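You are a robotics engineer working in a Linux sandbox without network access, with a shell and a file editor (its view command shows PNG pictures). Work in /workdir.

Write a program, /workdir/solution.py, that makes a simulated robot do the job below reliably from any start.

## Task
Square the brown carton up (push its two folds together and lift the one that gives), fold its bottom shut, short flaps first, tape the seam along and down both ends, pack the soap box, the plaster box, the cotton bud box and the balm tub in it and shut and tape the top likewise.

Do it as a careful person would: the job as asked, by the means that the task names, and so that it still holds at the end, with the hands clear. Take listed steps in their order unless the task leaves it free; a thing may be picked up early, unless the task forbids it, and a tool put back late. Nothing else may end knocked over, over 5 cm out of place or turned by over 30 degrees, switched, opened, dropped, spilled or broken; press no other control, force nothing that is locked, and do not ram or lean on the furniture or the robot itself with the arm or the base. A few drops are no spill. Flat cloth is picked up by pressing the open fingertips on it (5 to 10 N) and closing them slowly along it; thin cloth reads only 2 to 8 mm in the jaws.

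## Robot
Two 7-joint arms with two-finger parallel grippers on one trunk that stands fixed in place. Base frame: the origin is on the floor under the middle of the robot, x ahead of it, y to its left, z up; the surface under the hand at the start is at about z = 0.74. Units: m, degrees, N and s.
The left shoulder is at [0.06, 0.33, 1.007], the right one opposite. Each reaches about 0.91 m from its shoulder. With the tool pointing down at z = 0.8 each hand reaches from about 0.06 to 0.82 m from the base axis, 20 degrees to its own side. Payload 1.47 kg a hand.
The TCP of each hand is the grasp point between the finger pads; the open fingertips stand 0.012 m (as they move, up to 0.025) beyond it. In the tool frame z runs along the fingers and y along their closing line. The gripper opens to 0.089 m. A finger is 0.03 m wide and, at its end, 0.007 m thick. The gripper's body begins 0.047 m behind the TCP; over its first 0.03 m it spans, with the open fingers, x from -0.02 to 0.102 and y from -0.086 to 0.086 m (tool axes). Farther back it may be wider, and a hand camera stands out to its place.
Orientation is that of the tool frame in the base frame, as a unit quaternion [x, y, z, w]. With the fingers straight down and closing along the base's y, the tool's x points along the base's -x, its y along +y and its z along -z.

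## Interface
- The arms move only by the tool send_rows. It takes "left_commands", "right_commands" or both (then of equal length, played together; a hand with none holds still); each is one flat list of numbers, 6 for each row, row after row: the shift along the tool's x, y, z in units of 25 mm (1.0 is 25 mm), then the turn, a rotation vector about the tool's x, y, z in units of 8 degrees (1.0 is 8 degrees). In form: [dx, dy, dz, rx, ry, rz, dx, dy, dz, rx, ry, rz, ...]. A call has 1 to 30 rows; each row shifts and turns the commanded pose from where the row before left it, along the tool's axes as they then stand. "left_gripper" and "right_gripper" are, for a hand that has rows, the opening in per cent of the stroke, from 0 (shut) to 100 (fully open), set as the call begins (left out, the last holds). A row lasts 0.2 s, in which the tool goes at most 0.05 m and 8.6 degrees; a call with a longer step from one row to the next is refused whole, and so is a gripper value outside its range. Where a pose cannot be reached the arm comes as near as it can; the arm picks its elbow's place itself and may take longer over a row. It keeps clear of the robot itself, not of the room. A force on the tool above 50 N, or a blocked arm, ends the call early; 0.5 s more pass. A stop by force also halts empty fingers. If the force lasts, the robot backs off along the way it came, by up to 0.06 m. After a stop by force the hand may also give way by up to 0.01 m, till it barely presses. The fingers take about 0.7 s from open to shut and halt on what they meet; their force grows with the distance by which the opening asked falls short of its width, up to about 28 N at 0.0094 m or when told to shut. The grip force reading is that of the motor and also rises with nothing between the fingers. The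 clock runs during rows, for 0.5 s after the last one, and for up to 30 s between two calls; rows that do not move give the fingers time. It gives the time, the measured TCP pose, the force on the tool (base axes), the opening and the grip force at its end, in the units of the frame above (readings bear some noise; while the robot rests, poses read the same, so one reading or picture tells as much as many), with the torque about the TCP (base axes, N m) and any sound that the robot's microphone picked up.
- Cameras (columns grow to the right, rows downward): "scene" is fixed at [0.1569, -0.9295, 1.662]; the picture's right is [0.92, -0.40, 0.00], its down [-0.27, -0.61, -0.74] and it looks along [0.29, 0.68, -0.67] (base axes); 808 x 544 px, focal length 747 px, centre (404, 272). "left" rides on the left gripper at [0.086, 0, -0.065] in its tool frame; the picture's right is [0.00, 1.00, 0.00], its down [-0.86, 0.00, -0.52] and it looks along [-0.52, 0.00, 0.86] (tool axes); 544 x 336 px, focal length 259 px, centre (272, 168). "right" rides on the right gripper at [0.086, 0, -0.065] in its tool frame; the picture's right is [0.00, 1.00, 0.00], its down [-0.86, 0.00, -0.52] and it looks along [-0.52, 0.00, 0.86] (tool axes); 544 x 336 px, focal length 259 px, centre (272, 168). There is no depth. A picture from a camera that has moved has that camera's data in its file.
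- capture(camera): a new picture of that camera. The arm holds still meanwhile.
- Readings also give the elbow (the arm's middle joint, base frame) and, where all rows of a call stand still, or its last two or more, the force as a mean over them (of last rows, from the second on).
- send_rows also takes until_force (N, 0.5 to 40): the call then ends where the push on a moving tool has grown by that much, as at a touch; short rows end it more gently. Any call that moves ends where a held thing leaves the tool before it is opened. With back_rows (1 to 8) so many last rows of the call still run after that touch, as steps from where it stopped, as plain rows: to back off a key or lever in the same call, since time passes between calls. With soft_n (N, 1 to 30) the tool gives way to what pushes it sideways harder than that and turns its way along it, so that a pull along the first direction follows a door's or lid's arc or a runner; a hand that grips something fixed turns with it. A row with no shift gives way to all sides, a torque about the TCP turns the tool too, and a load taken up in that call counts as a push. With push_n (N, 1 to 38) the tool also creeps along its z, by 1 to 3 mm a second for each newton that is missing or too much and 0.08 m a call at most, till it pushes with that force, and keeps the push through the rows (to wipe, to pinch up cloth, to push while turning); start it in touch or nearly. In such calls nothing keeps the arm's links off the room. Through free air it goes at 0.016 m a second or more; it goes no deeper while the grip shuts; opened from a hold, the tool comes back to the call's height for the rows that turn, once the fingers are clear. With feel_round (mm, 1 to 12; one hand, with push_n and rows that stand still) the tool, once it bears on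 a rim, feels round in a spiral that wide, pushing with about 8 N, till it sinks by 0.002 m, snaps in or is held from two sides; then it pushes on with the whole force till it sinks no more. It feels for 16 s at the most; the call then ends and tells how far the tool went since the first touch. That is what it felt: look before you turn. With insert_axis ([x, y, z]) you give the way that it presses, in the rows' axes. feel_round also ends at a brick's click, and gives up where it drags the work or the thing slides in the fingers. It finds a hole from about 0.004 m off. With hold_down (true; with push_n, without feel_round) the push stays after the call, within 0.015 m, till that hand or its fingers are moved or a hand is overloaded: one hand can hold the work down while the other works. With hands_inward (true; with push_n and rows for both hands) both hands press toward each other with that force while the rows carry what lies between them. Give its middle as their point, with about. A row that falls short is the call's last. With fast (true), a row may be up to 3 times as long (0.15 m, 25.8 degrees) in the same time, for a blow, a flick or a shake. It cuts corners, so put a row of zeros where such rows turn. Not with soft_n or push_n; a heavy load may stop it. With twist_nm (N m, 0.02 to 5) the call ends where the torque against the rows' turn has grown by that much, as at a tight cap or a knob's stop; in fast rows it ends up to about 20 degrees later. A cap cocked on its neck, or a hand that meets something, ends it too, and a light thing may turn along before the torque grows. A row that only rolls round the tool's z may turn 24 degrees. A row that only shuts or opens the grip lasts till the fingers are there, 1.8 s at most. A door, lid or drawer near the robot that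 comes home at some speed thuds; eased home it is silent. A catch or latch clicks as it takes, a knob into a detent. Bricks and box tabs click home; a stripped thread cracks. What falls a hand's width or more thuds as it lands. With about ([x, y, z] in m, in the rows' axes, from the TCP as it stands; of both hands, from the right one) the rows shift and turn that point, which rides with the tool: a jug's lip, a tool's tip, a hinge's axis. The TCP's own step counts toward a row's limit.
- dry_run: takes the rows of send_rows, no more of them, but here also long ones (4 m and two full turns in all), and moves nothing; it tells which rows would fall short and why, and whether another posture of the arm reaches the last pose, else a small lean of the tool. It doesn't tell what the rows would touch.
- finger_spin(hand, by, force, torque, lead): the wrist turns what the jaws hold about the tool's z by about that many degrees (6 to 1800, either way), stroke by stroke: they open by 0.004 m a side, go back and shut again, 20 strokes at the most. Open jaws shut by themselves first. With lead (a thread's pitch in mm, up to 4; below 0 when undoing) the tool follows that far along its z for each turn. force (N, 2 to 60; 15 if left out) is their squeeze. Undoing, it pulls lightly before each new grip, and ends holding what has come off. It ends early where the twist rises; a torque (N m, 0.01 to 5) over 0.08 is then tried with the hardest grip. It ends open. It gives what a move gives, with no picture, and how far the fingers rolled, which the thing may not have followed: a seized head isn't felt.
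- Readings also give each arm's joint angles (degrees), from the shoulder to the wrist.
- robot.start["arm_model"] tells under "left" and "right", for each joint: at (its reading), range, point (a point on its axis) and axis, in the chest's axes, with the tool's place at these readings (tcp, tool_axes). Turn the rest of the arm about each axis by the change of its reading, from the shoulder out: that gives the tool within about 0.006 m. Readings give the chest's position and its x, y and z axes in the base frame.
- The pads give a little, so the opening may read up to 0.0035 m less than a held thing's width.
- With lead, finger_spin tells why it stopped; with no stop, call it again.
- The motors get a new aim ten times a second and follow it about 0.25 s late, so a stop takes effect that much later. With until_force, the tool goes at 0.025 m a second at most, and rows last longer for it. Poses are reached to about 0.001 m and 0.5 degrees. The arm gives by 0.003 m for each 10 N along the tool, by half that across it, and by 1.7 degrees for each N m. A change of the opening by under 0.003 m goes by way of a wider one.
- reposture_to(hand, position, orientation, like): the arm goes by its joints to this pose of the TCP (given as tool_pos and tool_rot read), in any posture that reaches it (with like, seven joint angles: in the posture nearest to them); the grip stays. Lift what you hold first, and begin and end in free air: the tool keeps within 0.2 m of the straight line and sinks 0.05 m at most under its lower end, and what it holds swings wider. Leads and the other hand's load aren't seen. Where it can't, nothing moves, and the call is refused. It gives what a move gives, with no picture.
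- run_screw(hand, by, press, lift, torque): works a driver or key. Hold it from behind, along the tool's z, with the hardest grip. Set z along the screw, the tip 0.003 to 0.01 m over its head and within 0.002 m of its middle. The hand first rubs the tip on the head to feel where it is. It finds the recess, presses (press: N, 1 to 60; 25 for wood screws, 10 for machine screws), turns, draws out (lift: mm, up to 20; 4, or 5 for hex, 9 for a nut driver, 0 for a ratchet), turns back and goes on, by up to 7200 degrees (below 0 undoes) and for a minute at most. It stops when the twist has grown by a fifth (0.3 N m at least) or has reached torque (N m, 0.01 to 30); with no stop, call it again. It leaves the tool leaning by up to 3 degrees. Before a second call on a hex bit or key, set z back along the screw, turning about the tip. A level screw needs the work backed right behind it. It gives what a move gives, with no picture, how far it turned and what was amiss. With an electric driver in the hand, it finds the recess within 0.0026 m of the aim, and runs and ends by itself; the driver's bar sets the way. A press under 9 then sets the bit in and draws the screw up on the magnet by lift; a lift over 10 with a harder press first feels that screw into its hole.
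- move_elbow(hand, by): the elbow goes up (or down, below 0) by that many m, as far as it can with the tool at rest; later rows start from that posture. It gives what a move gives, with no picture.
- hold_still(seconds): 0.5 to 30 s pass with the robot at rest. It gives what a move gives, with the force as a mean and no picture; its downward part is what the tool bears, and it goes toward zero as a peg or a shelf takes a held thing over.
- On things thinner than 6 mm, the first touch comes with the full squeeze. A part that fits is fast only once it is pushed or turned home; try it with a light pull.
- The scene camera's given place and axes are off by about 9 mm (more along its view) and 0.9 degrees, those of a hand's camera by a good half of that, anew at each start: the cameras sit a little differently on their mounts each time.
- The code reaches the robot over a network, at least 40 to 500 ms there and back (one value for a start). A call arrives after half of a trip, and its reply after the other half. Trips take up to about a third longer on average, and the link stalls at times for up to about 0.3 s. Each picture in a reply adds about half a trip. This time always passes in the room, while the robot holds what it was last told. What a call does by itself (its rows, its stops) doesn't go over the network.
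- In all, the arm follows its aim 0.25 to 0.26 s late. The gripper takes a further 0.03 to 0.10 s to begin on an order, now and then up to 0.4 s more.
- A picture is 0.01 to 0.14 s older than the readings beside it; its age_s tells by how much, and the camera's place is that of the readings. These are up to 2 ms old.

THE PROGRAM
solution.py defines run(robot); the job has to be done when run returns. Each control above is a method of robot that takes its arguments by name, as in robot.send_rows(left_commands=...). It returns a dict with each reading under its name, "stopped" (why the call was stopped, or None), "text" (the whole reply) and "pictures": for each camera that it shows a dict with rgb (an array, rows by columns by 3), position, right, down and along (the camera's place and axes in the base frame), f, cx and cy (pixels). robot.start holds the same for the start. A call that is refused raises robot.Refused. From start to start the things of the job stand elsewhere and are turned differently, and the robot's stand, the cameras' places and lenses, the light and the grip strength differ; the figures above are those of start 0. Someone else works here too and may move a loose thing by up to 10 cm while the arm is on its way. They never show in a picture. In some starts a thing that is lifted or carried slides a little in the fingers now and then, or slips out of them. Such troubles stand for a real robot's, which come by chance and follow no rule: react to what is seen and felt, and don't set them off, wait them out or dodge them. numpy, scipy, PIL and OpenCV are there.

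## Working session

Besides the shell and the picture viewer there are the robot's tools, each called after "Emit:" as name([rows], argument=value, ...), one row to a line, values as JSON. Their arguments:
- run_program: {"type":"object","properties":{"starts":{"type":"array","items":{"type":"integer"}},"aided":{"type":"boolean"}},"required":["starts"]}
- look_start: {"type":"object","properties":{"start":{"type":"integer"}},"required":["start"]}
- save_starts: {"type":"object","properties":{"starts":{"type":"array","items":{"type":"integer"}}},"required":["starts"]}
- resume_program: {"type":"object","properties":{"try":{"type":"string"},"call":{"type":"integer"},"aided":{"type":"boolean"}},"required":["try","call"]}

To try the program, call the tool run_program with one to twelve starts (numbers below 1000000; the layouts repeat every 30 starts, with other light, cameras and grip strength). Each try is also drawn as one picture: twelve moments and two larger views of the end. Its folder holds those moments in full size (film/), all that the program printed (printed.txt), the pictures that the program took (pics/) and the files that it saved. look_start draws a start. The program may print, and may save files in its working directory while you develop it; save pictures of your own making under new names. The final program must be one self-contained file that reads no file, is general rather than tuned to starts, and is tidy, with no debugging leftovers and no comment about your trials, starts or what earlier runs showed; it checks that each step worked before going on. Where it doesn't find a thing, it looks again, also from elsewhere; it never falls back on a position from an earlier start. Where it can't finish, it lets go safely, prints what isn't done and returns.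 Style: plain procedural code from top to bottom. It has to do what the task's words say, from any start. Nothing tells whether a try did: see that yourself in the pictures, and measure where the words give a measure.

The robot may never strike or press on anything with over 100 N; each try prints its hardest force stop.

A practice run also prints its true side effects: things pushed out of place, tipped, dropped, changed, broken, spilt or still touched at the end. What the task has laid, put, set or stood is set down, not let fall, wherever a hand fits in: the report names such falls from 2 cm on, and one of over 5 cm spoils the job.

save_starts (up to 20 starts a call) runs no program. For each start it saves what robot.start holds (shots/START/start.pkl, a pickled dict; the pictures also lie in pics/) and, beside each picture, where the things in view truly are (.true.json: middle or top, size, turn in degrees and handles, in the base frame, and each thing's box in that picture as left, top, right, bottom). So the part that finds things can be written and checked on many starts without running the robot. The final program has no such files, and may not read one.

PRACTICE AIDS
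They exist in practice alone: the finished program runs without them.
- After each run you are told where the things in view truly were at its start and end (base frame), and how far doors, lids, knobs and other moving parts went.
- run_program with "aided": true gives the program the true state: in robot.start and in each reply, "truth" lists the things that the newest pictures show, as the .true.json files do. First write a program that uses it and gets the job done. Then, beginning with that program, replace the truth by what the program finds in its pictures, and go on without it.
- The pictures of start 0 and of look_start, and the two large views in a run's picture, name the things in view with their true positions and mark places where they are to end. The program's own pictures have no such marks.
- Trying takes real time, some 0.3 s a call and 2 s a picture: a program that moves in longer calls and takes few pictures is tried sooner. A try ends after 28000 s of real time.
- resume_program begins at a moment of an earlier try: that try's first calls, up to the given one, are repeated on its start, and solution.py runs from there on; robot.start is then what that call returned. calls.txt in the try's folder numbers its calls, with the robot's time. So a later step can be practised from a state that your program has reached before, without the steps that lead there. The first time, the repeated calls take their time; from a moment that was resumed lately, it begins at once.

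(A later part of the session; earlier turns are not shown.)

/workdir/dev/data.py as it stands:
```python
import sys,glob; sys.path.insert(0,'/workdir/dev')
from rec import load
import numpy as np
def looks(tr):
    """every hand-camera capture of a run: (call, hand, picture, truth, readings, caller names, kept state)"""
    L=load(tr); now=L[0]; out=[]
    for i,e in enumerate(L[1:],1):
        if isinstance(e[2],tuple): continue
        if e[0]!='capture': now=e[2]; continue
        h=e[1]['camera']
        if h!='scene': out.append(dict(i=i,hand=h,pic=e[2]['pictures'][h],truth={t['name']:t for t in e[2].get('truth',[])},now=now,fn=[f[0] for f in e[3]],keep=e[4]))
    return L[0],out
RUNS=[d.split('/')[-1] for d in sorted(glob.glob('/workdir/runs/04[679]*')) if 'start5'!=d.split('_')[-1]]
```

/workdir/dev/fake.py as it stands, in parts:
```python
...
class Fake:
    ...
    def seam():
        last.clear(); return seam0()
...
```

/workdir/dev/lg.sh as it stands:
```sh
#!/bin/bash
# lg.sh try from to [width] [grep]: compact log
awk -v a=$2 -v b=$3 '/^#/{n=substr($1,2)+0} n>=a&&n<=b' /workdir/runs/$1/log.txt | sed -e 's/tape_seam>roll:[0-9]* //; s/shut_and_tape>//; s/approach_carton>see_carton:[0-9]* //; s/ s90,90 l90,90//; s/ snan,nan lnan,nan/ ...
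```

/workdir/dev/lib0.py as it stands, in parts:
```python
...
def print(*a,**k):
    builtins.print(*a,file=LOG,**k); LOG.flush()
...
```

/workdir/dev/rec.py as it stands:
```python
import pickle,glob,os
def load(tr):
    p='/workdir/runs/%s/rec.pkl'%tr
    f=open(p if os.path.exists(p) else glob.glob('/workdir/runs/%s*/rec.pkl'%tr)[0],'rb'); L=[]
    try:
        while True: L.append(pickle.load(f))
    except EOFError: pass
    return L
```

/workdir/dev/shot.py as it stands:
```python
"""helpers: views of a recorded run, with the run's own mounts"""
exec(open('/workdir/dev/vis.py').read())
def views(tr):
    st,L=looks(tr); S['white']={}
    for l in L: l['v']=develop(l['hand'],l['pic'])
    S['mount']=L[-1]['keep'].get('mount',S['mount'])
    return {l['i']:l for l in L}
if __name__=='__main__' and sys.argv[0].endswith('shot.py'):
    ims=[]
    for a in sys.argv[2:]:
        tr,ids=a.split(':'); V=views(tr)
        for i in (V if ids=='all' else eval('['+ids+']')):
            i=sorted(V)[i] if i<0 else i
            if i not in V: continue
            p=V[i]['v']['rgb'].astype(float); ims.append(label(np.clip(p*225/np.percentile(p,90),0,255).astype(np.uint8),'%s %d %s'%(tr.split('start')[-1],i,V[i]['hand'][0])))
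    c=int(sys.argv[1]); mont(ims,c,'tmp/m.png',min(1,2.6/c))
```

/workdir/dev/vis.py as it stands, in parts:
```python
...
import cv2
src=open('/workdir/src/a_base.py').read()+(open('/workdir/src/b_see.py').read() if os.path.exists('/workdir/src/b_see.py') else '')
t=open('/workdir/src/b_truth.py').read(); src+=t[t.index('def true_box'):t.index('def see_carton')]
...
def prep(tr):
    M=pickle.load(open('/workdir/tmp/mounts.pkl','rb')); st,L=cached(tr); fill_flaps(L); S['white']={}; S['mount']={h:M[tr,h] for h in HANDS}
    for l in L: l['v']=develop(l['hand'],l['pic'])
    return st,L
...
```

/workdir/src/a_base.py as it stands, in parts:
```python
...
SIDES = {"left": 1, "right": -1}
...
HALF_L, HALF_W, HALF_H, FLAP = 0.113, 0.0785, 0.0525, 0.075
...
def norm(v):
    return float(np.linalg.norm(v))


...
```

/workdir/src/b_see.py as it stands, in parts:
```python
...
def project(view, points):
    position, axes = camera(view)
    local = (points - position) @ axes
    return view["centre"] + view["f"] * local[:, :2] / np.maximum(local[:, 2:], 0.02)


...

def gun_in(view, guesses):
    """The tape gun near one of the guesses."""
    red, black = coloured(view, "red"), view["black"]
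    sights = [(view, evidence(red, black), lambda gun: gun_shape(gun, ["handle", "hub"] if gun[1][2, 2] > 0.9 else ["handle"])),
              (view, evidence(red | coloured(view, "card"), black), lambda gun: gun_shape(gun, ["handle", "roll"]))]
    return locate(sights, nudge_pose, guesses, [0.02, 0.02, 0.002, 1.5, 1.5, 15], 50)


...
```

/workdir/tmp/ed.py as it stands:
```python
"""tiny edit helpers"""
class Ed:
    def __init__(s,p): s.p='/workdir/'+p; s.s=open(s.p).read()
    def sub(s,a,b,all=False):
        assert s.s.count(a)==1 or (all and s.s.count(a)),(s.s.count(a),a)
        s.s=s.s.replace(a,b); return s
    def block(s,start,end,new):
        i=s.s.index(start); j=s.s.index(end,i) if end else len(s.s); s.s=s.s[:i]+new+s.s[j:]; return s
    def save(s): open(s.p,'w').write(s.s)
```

View /workdir/tmp/m.png

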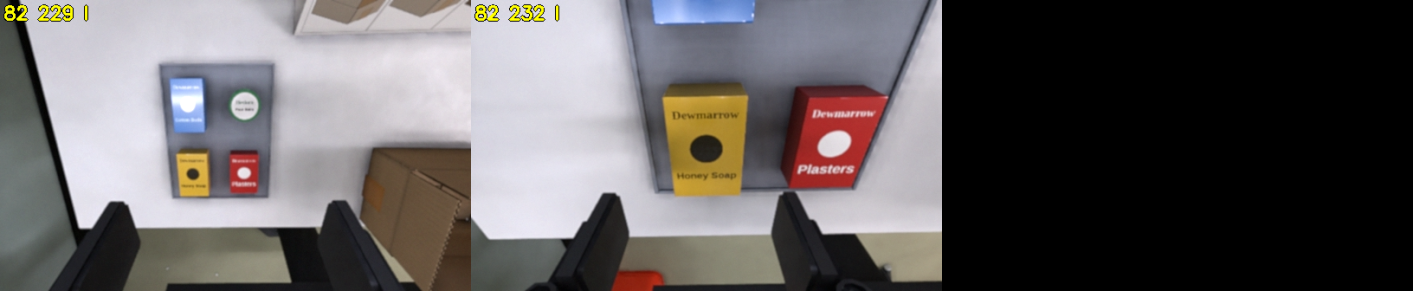

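```bash
cd /workdir; bash dev/lg.sh 051_start61 93 190 170 | sed -E 's/ (soa|pla|bud|bal)\[[^]]*\] y[-0-9]* t[0-9]*//g; s/ L\[[^]]*\] F\[[^]]*\] w6[01]//; s/ B\[[^]]*\] y[-0-9]* W[0-9]* (bo|up)( s[^ ]* l[^ ]*)?//'
```

```text
#93 look_down>swing:262 t240 R[426,-385,1044] F[0,0,0] w0 q-14,-35,-5,142,23,58,16
#94 look_down>swing:262 t242 R[410,-455,1040] F[-1,0,0] w0 q-25,-43,0,152,18,44,-36
#95 look_down>grip:249 t244 R[410,-455,1040] F[0,0,0] w89
#96 find_gun>look_down:578 PIC right =gun_in [508,-458,771] y-13 up0,0,10 q186
#97 take_gun:822 t247 R[411,-454,947] F[1,0,0] w56
#98 take_gun:823 t249 R[412,-454,858] F[0,0,0] w56
#99 take_gun:824 PIC right =gun_in [511,-459,772] y-13 up0,0,10 q201
#100 take_gun:831 t251 R[415,-455,818] F[1,0,1] w56
#101 take_gun:832 t253 R[414,-454,788] F[0,0,0] w56
#102 take_gun:834 t255 R[414,-454,788] F[0,-1,1] w22
#103 take_gun:838 t262 R[560,-488,993] F[0,0,-4] w22 tap[616,-484,891] y-14 t63
#104 take_gun>grip:249 t264 R[560,-488,994] F[0,1,-5] w22
#105 take_gun:840 t266 R[561,-487,1033] F[0,0,-4] w22 tap[616,-483,931] y-14 t63
#106 take_gun>wait:253 t268 R[561,-487,1033] F[0,0,-5] w22
#107 take_gun>see_held_gun:522 PIC right =see_he roller -30,34,254 tau 97 grip -89,-17,1 q59
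#108 bring_gun:920 t272 R[443,-520,1154] F[0,0,-5] w22 tap[456,-429,1083] y82 t89
#109 bring_gun:920 t274 R[456,-339,1144] F[0,0,-5] w22 tap[469,-243,1079] y83 t90
#110 bring_gun:920 t276 R[486,-124,1164] F[0,0,-5] w22 tap[497,-38,1086] y83 t90
#111 bring_gun:920 t279 R[449,-25,1152] F[-1,-1,-5] w22 tap[456,25,1047] y84 t90
#112 bring_gun:920 t280 R[427,30,1117] F[0,1,-4] w22 tap[431,55,1004] y87 t90
#113 bring_gun>see_held_gun:522 PIC right =see_he roller -33,35,254 tau 98 grip -90,-17,-0 q73
#114 bring_gun:922 t283 R[424,31,1116] F[0,1,-4] w22 b86 s-150 h-61 v-1 f0.9 a81
#115 t285 R[422,5,1117] F[1,2,-4] w22 b86 s-127 h-60 v2 f2.0 a33
#116 t287 R[421,3,1117] F[0,2,-4] w22 b86 s-125 h-59 v0 f1.6 a4
#117 t289 R[420,0,1118] F[0,4,-5] w22 b86 s-124 h-59 v0 f2.8 a-7
#118 t290 R[420,-1,1118] F[1,3,-4] w22 b86 s-124 h-59 v1 f3.1 a13
#119 t292 R[420,-4,1118] F[0,3,-4] w22 b86 s-123 h-59 v1 f3.9 a1
#120 t294 R[419,-4,1118] F[0,3,-5] w22 b86 s-122 h-58 v-0 f3.9 a-6
#121 t296 R[419,-7,1118] F[0,4,-4] w22 b86 s-122 h-58 v-0 f4.7 a4
#122 t297 R[418,-9,1119] F[1,5,-4] w22 b86 s-120 h-58 v-1 f5.4 a3
#123 t299 R[419,-9,1130] F[1,5,-5] w22 <rip> b86 s-120 h-47 v1 f4.8 a-0
#124 t301 R[418,-10,1143] F[1,5,-3] w22 <rip> b86 s-119 h-34 v0 f5.5 a17
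#125 t304 R[417,-11,1156] F[1,5,-5] w22 b86 s-118 h-21 v-1 f5.4 a-3
#126 t306 R[418,-12,1168] F[1,6,-5] w22 <rip> b86 s-118 h-9 v0 f5.3 a-4
#127 t307 R[418,-12,1173] F[1,5,-5] w22 b86 s-117 h-4 v-0 f5.4 a-0
#128 t309 R[418,-12,1180] F[1,4,-1] w22 <rip> b86 s-116 h3 v1 f5.7 a34
#129 t311 R[418,-12,1182] F[0,3,-2] w22 b86 s-114 h5 v0 f4.4 a32
#130 t312 R[417,-14,1185] F[-1,3,-2] w22 b86 s-112 h8 v-1 f4.3 a34
#131 t314 R[416,-18,1189] F[0,1,3] w22 b86 s-101 h13 v-1 f7.8 a81
#132 t316 R[415,-27,1189] F[0,1,1] w22 b86 s-91 h13 v-1 f6.0 a81
#133 t318 R[414,-37,1189] F[0,0,3] w22 <rip> b86 s-82 h13 v-1 f7.8 a83
#134 tape_seam:944 t320 L[401,-163,944] F[0,0,1] w59 tap[420,-11,1076] y76 t89 STOP row 5 (left hand): the held thing left the tool; the comman
#135 tape_seam:944 t321 R[414,-36,1189] F[0,0,5] w22
#136 tape_seam:944 t323 L[402,-164,965] F[0,0,0] w59 R[414,-36,1189] F[1,0,3] w22
#137 tape_seam:945 t325 L[283,-146,965] F[0,1,0] w59 R[414,-36,1189] F[0,0,3] w22 b86 s-82 h13 v-1 f7.5 a89
#138 t329 R[408,-94,1188] F[0,1,2] w22 <rip> b78 s-62 h12 v0 f6.9 a85
#139 t332 R[400,-146,1183] F[0,0,2] w22 <rip> b71 s-41 h12 v0 f6.1 a85
#140 t335 R[393,-198,1173] F[0,1,0] w22 <rip> b63 s-21 h11 v0 f4.5 a84
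#141 t339 R[386,-250,1157] F[-1,1,4] w22 <rip> b56 s-2 h10 v-1 f8.3 a85
#142 t342 R[381,-292,1143] F[0,0,1] w22 <rip> b49 s18 h9 v1 f5.2 a90
#143 t345 R[373,-339,1120] F[0,0,3] w22 <rip> b42 s36 h9 v-1 f7.3 a92
#144 t348 R[368,-380,1098] F[-1,1,2] w22 <rip, rip> b35 s56 h8 v1 f6.1 a83
#145 t351 R[362,-417,1074] F[0,0,1] w22 <rip> b28 s74 h8 v-1 f5.5 a87
#146 t354 R[359,-446,1058] F[0,0,3] w22 <rip> b25 s95 h7 v1 f6.7 a89
#147 tape_seam:949 t356 L[291,-55,965] F[0,0,1] w59 R[359,-446,1058] F[0,0,3] w22 tap[377,-334,1031] y82 t90
#148 tape_seam:950 t358 L[411,-70,964] F[-1,-1,0] w59 R[359,-446,1058] F[-1,-1,3] w22
#149 tape_seam:951 t360 R[359,-446,1058] F[0,0,3] w22 b25 s95 h7 v2 f6.8 a92
#150 t362 R[358,-449,1060] F[0,1,0] w22 b25 s99 h7 v0 f4.8 a76
#151 t364 R[356,-453,1060] F[0,1,0] w22 b25 s103 h7 v-1 f5.5 a81
#152 t365 R[356,-455,1060] F[-1,0,0] w22 b25 s105 h7 v-1 f5.4 a88
#153 t367 R[357,-460,1060] F[0,1,1] w22 b25 s109 h7 v0 f5.5 a88
#154 t369 R[355,-464,1060] F[0,0,2] w22 b25 s114 h7 v-0 f5.5 a93
#155 t370 R[355,-470,1059] F[-1,-3,-4] w22 b25 s126 h-4 v1 f2.9 a161
#156 t375 R[352,-504,977] F[0,-1,-4] w22 <rip> b8 s126 h-12 v2 f0.9 a139
#157 t377 R[351,-503,979] F[-1,-4,-4] w22 b8 s125 h-12 v2 f4.3 a167
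#158 t378 R[350,-502,982] F[0,-4,-5] w22 b8 s126 h-10 v1 f3.9 a177
#159 t380 R[350,-502,983] F[-1,-5,-4] w22 b8 s125 h-10 v1 f5.2 a178
#160 t382 R[349,-502,979] F[-1,-5,-4] w22 b8 s125 h-13 v1 f5.5 a173
#161 t384 R[349,-502,968] F[-2,-6,-4] w22 <rip> b8 s125 h-25 v1 f5.9 a172
#162 t386 R[349,-502,957] F[-1,-7,-4] w22 b8 s125 h-35 v0 f7.2 a170
#163 t388 R[348,-502,943] F[-1,-5,-4] w22 <rip> b8 s125 h-48 v-1 f5.0 a168
#164 t392 R[353,-468,1018] F[-1,-4,-5] w22 b25 s123 h-43 v-1 f3.7 a175
#165 t396 R[360,-422,1073] F[-1,-5,-3] w23 b40 s122 h-40 v-1 f5.1 a159
#166 t398 R[364,-403,1090] F[-1,-4,-4] w23 <snap> b45 s121 h-38 v-1 f4.2 a172
#167 t400 R[363,-407,1087] F[-1,-2,-4] w23 b45 s121 h-38 v-1 f2.0 a164
#168 tape_seam:968 t402 R[359,-436,1086] F[0,0,-5] w22 tap[375,-344,1016] y81 t90
#169 tape_seam:969 t404 R[358,-450,1120] F[0,0,-4] w22 tap[372,-371,1034] y81 t90
#170 tape_seam:970 t406 R[359,-449,1119] F[0,2,-4] w22
#171 tape_seam:972 t409 R[359,-449,1119] F[0,0,-5] w22
#172 tape_seam:973 t410 R[359,-450,1119] F[0,0,-4] w22
#173 return_gun:853 t414 R[547,-485,1043] F[0,0,-5] w22 tap[608,-481,943] y-13 t60
#174 return_gun>see_held_gun:522 PIC right =see_he roller -36,34,254 tau 99 grip -90,-17,0 q60
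#175 return_gun:855 t416 R[548,-485,1009] F[0,0,-4] w22 tap[611,-482,910] y-14 t60
#176 return_gun:856 t418 R[548,-486,980] F[0,1,-2] w22 tap[610,-483,881] y-14 t59
#177 return_gun:857 t425 R[420,-456,807] F[0,-1,-1] w22 tap[522,-462,779] y-13 t4
#178 return_gun:858 t427 R[420,-456,790] F[0,0,-1] w22 tap[521,-462,769] y-13 t0
#179 return_gun>grip:249 t429 R[420,-456,790] F[0,0,-1] w56
#180 return_gun:861 t430 R[420,-456,859] F[0,0,0] w56
#181 return_gun:862 PIC right =gun_in [525,-463,771] y-13 up0,0,10 q212
#182 return_gun>rise:274 t433 R[419,-457,1001] F[-1,1,-1] w56
#183 approach_carton>swing:262 t435 q38,-3,-12,119,29,70,-56
#184 approach_carton>swing:262 t437 q19,-8,-8,132,57,67,-116
#185 approach_carton>swing:262 t440 R[381,-406,976] F[-1,1,0] w56 q-26,-18,-2,134,22,78,-69
#186 approach_carton>swing:262 t442 R[376,-358,1000] F[0,1,0] w56 q-30,-17,-7,138,42,90,-131
#187 approach_carton:566 t444 R[376,-359,972] F[-1,0,0] w56
#188 PIC left
#189 PIC right =carton f90,90,89,90 q91
#190 approach_carton>rise:274 t447 R[376,-358,1001] F[0,-1,0] w56
```

View /workdir/runs/051_start61/film.png

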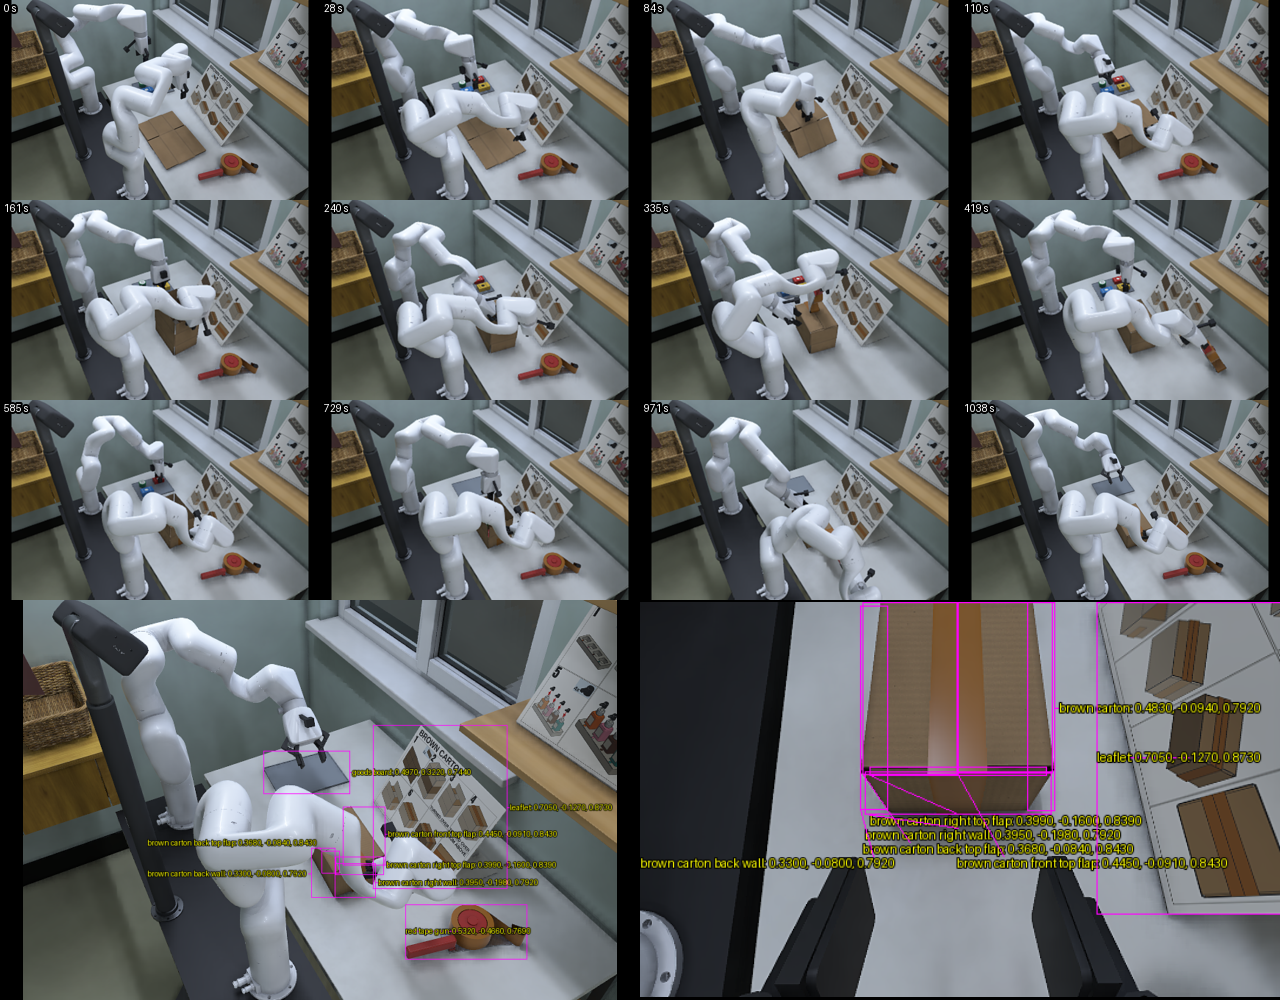

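```bash
cd /workdir; python dev/shot.py 2 051_start61:188,189,-2,-1
```

```text
(no output)
```

View /workdir/tmp/m.png

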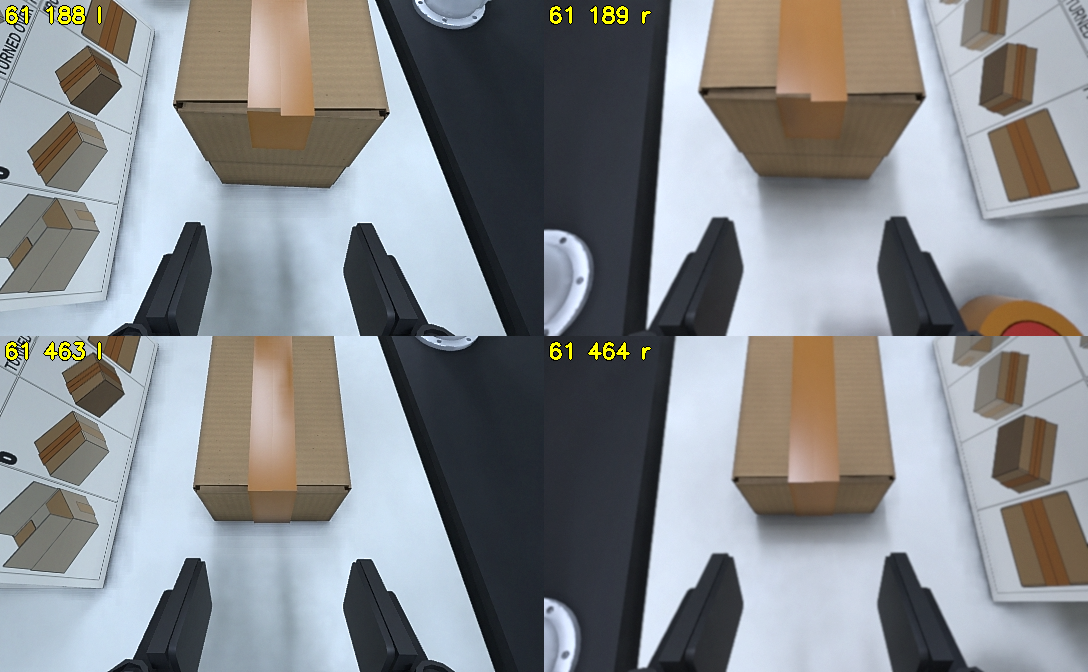

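```bash
cd /workdir; python - <<'E'
import sys; sys.path.insert(0,'/workdir/tmp')
from ed import Ed
e=Ed('src/b_see.py')
e.sub('''def gun_in(view, guesses):''','''def tape_contrast(view, box):
    """How much the tape's track differs from the card beside it: down the end wall that faces the camera, then along the near half of the seam."""
    end = SIDES[view["hand"]] * box["u"]
    spots = [HALF_L * end - Z * depth for depth in (0.012, 0.022, 0.032)] + [s * end for s in (0.1, 0.075, 0.05, 0.025, 0.0)]
    contrasts = []
    for spot in box["mid"] + Z * HALF_H + spots:
        pixels = np.float32(project(view, spot + np.outer([-0.046, -0.038, -0.013, -0.007, 0.007, 0.013, 0.038, 0.046], box["v"])))
        tints = cv2.remap(cv2.blur(view["tint"], (3, 3)), pixels[:, :1], pixels[:, 1:], cv2.INTER_LINEAR)[:, 0]
        contrasts.append(norm(tints[2:6].mean(0) - tints[[0, 1, 6, 7]].mean(0)) if pixels[:, 1].min() > 2 else np.nan)
    return np.array(contrasts)


def gun_in(view, guesses):''')
e.save()
E
cat > tmp/w3.py <<'E'
exec(open('/workdir/dev/vis.py').read())
for tr in [r for r in RUNS if r.startswith('049')]:
    st,L=prep(tr); neg=[]
    for l in L:
        fn=l['fn']
        if not l['box']: continue
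        if 'shut_and_tape' in fn and not any(f.startswith(('fold','take','tape','return')) for f in fn):
            print(tr[-2:],l['i'],l['hand'][0],(100*tape_contrast(l['v'],l['box'])).round(0))
        elif 'quarter_turn' in fn and l['i']<70 and l['box']['stance']=='bottom up': neg+=list((100*tape_contrast(l['v'],l['box'])).round(0)[:3])
    print('   bare walls',np.array(neg))
E
python tmp/w3.py
```

```text
31 190 l [31. 30. 29.  8. 10. 10.  8. nan]
31 191 r [29. 24. 22. 22. 32. 38. 39. nan]
31 461 l [18. 16. 14.  7. 17. 22. 20. 14.]
31 462 r [16. 14. 14. 12.  8. 15. 24. 32.]
   bare walls [0. 1. 0. 2. 2. 3.]
32 186 l [25. 22. 21. 22. 19. 19. 20. nan]
32 187 r [22. 20. 18. 14. 25. 31. 39. nan]
   bare walls [1. 0. 0. 3. 3. 4.]
33 192 l [35. 32. 29.  6.  8.  7.  8. nan]
33 193 r [22. 19. 17. 17. 27. 35. 36. nan]
33 462 l [18. 16. 14. 14.  8. 14. 12.  8.]
33 463 r [10. 10. 10. 13.  9. 11. 20. 29.]
   bare walls [0. 1. 1. 1. 3. 3.]
   bare walls [0. 0. 1. 2. 1. 2.]
   bare walls [0. 1. 0. 0. 2. 1.]
40 187 l [30. 29. 27. 12. 15. 15. 13. nan]
40 188 r [25. 23. 22. 17. 27. 34. 35. nan]
40 458 l [19. 16. 14.  7. 17. 21. 20. 12.]
40 459 r [ 1.  1.  1. 11.  8. 12. 21. 30.]
   bare walls [0. 1. 1. 3. 3. 3.]
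50 190 l [35. 33. 32. 17. 14. 14. 15. nan]
50 191 r [19. 15. 14. 11. 22. 32. 35. nan]
50 462 l [17. 15. 14. 17.  7. 11. 11.  7.]
50 463 r [10.  9.  9. 14.  9. 10. 21. 31.]
   bare walls [0. 1. 0. 1. 1. 1.]
   bare walls [0. 0. 0. 1. 2. 1.]
   bare walls [1. 1. 1. 2. 2. 1.]
54 184 l [35. 32. 30.  9.  7.  7.  8. nan]
54 185 r [20. 17. 14.  8. 18. 30. 32. 34.]
54 453 l [16. 14. 12. 15.  8. 13. 14. 12.]
54 454 r [ 0.  1.  1. 17. 12.  9. 18. 28.]
   bare walls [1. 1. 1. 2. 3. 3.]
56 187 l [32. 32. 30.  8.  8.  9. 11. nan]
56 188 r [21. 19. 17. 19. 30. 36. 38. nan]
56 460 l [20. 16. 15. 13.  9. 12. 10. 10.]
56 461 r [12. 11.  9. 12.  8. 14. 25. 33.]
   bare walls [1. 0. 1. 3. 2. 3.]
57 186 l [27. 25. 22. 13. 11. 11. 11. nan]
57 187 r [29. 26. 22. 10. 17. 27. 28. nan]
57 458 l [11.  9.  8. 21. 10. 13. 14.  9.]
57 459 r [14. 13. 12. 27. 21. 12. 14. 31.]
   bare walls [1. 0. 0. 3. 3. 2.]
```

```bash
cd /workdir; python - <<'E'
import sys,glob; sys.path.insert(0,'dev')
from rec import load
L=load('051_start82')
for i in (231,233,234): r=L[i][2]; print(r['left_contact_force'],r['left_moment'],r['left_tool_pos'])
print(L[234][2]['text'][:900])
E
bash dev/lg.sh 051_start61 222 275 200 | sed -E 's/ B\[[^]]*\] y[-0-9]* W[0-9]* (bo|up)( s[^ ]* l[^ ]*)?//'
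```

```text
[0.6, -0.2, -0.2] [-0.02, 0.01, 0.0] [0.5231, 0.3587, 0.8464]
[0.2, 0.2, 0.5] [0.0, 0.02, 0.02] [0.5252, 0.3569, 0.8165]
[-0.2, 0.8, 1.5] [-0.05, -0.02, -0.01] [0.5255, 0.3566, 0.7934]
time_s: 470.0
left_tool_pos: [0.5255, 0.3566, 0.7934]
left_tool_rot: [1.0, -0.004, 0.0, 0.0]
left_contact_force: [-0.2, 0.8, 1.5]
left_moment: [-0.05, -0.02, -0.01]
left_width: 0.0743
left_gripper_force: 0.1
left_joint angles: [8.5, 15.9, -11.7, 129.2, 5.5, 35.4, -7.8]
left_elbow: [0.1903, 0.3208, 1.2764]
right_tool_pos: [0.4857, -0.3103, 0.97]
right_tool_rot: [0.635, 0.636, 0.309, -0.31]
right_contact_force: [-0.7, 0.2, 0.4]
right_moment: [-0.02, -0.03, 0.0]
right_width: 0.0595
right_gripper_force: 0.0
right_joint angles: [0.6, 4.0, -22.6, 121.6, 48.6, 84.0, -131.0]
right_elbow: [0.1304, -0.3493, 1.2937]
left joints allow a turn about the tool's z of: [180.0, -220.0]
chest position: [0.0001, 0.0001, 1.0071]
chest axes: [[1.0, 0.0, 0.0], [0.0, 1.0, 0.0], [0.0, 0.0, 1.0]]
stopped in row 6 (left hand): the force on the tool changed by as much as was asked; the commanded pose now lies on th
#222 look_down>swing:262 t511 L[546,284,1056] F[0,0,0] w60 q12,-9,-6,116,-3,60,7
#223 look_down>grip:249 t513 L[546,284,1056] F[0,-1,0] w89
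#224 find_good>look_down:578 PIC left =good_i None q8
#225 look_down>swing:262 t515 L[545,284,1060] F[-1,-1,0] w89 q8,-20,-1,133,-6,36,11
#226 look_down>grip:249 t517 L[545,284,1060] F[0,0,0] w89
#227 find_good>look_down:578 PIC left =good_i [556,271,761] y86 up0,0,10 q26
#228 pack>take_good:1001 t520 L[557,272,899] F[1,0,0] w74
#229 pack>take_good:1002 t521 L[555,272,849] F[1,-1,1] w74
#230 pack>take_good:1003 PIC left =good_i [557,270,764] y85 up0,0,10 q89
#231 pack>take_good:1008 t523 L[556,271,818] F[1,0,0] w74
#232 pack>take_good:1009 t526 L[557,270,778] F[0,0,1] w74
#233 take_good>grip:249 t528 L[557,270,778] F[0,0,0] w52
#234 pack>take_good:1015 t529 L[557,270,858] F[0,0,-1] w52 soa[555,270,841] y84 t0
#235 pack:1028 t531 L[516,270,982] F[0,1,0] w52 soa[513,271,964] y84 t0
#236 pack:1030 t534 L[405,115,1000] F[0,0,-1] w52 soa[403,113,983] y132 t0
#237 pack>approach_carton:566 t536 L[406,-116,983] F[0,0,-2] w52 R[398,-312,970] F[0,0,1] w60 soa[405,-118,966] y178 t0
#238 PIC left
#239 PIC right =carton f0,-2,-3,2 q168
#240 pack:1032 t545 L[405,-113,830] F[0,0,-1] w52 soa[405,-116,813] y178 t0
#241 pack:1034 t548 L[426,-133,822] F[0,0,-2] w52 soa[430,-136,805] y178 t16
#242 pack:1035 t551 L[425,-134,786] F[0,-1,0] w52 soa[430,-137,769] y178 t16 STOP row 12 (left hand): the force on the tool changed by as muc
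#243 pack>grip:249 t553 L[424,-134,786] F[0,0,-1] w60 soa[431,-137,762] y178 t0
#244 pack:1038 t555 L[425,-133,824] F[0,1,0] w60
#245 pack:1039 t557 L[392,-124,830] F[0,-1,0] w0
#246 pack:1041 t560 L[390,-129,781] F[0,0,1] w0
#247 pack:1042 t562 L[414,-129,782] F[0,1,-1] w0 soa[452,-138,762] y176 t0
#248 pack:1043 t564 L[404,-114,830] F[0,0,0] w0
#249 pack:1044 t566 L[404,-112,984] F[0,1,0] w0
#250 pack:1045 PIC left =good_i [454,-137,763] y-5 up0,0,10 q52
#251 look_down>rise:274 t568 L[404,-112,1000] F[0,-1,0] w0
#252 look_down>swing:262 t570 L[519,74,1031] F[0,-1,0] w0 q15,4,16,103,-5,67,76
#253 look_down>swing:262 t573 L[546,286,1057] F[0,0,0] w0 q12,-9,-6,115,-3,60,7
#254 look_down>grip:249 t575 L[546,286,1056] F[0,0,1] w89
#255 find_good>look_down:578 PIC left =good_i [564,361,760] y84 up0,0,10 q38
#256 pack>take_good:1001 t578 L[564,363,897] F[0,0,1] w72
#257 pack>take_good:1002 t579 L[565,364,847] F[0,0,0] w72
#258 pack>take_good:1003 PIC left =good_i [565,360,762] y84 up0,0,10 q81
#259 pack>take_good:1008 t581 L[566,361,818] F[0,-1,0] w72
#260 pack>take_good:1009 t583 L[564,361,777] F[0,0,0] w72
#261 take_good>grip:249 t585 L[564,361,778] F[0,0,0] w49
#262 pack>take_good:1015 t587 L[563,360,856] F[0,1,0] w49 pla[562,361,837] y84 t0
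#263 pack:1028 t589 L[524,360,979] F[0,0,-1] w49 pla[523,360,961] y84 t0
#264 pack:1030 t592 L[404,116,1001] F[1,0,0] w49 pla[403,115,983] y132 t0
#265 pack>approach_carton:566 t594 L[405,-113,986] F[-1,-1,0] w49 R[395,-311,970] F[0,0,0] w60 pla[404,-115,968] y177 t0
#266 PIC left
#267 PIC right =carton f0,-2,-1,-3 q172
#268 pack:1032 t604 L[412,-117,832] F[0,0,0] w49 pla[412,-119,813] y178 t0
#269 pack:1034 t606 L[390,-135,824] F[0,0,1] w49 pla[384,-137,806] y178 t16
#270 pack:1035 t609 L[389,-135,784] F[0,0,1] w49 pla[384,-137,767] y178 t16 STOP row 12 (left hand): the force on the tool changed by as muc
#271 pack>grip:249 t611 L[389,-136,784] F[0,0,0] w55 soa[456,-139,762] y178 t0 pla[383,-137,760] y178 t0
#272 pack:1038 t613 L[390,-135,824] F[-1,0,0] w57 soa[453,-139,762] y178 t0
#273 pack:1039 t615 L[411,-128,829] F[0,1,1] w0
#274 pack:1043 t616 L[411,-119,830] F[0,0,0] w0
#275 pack:1044 t618 L[412,-117,983] F[0,-1,-1] w0
```

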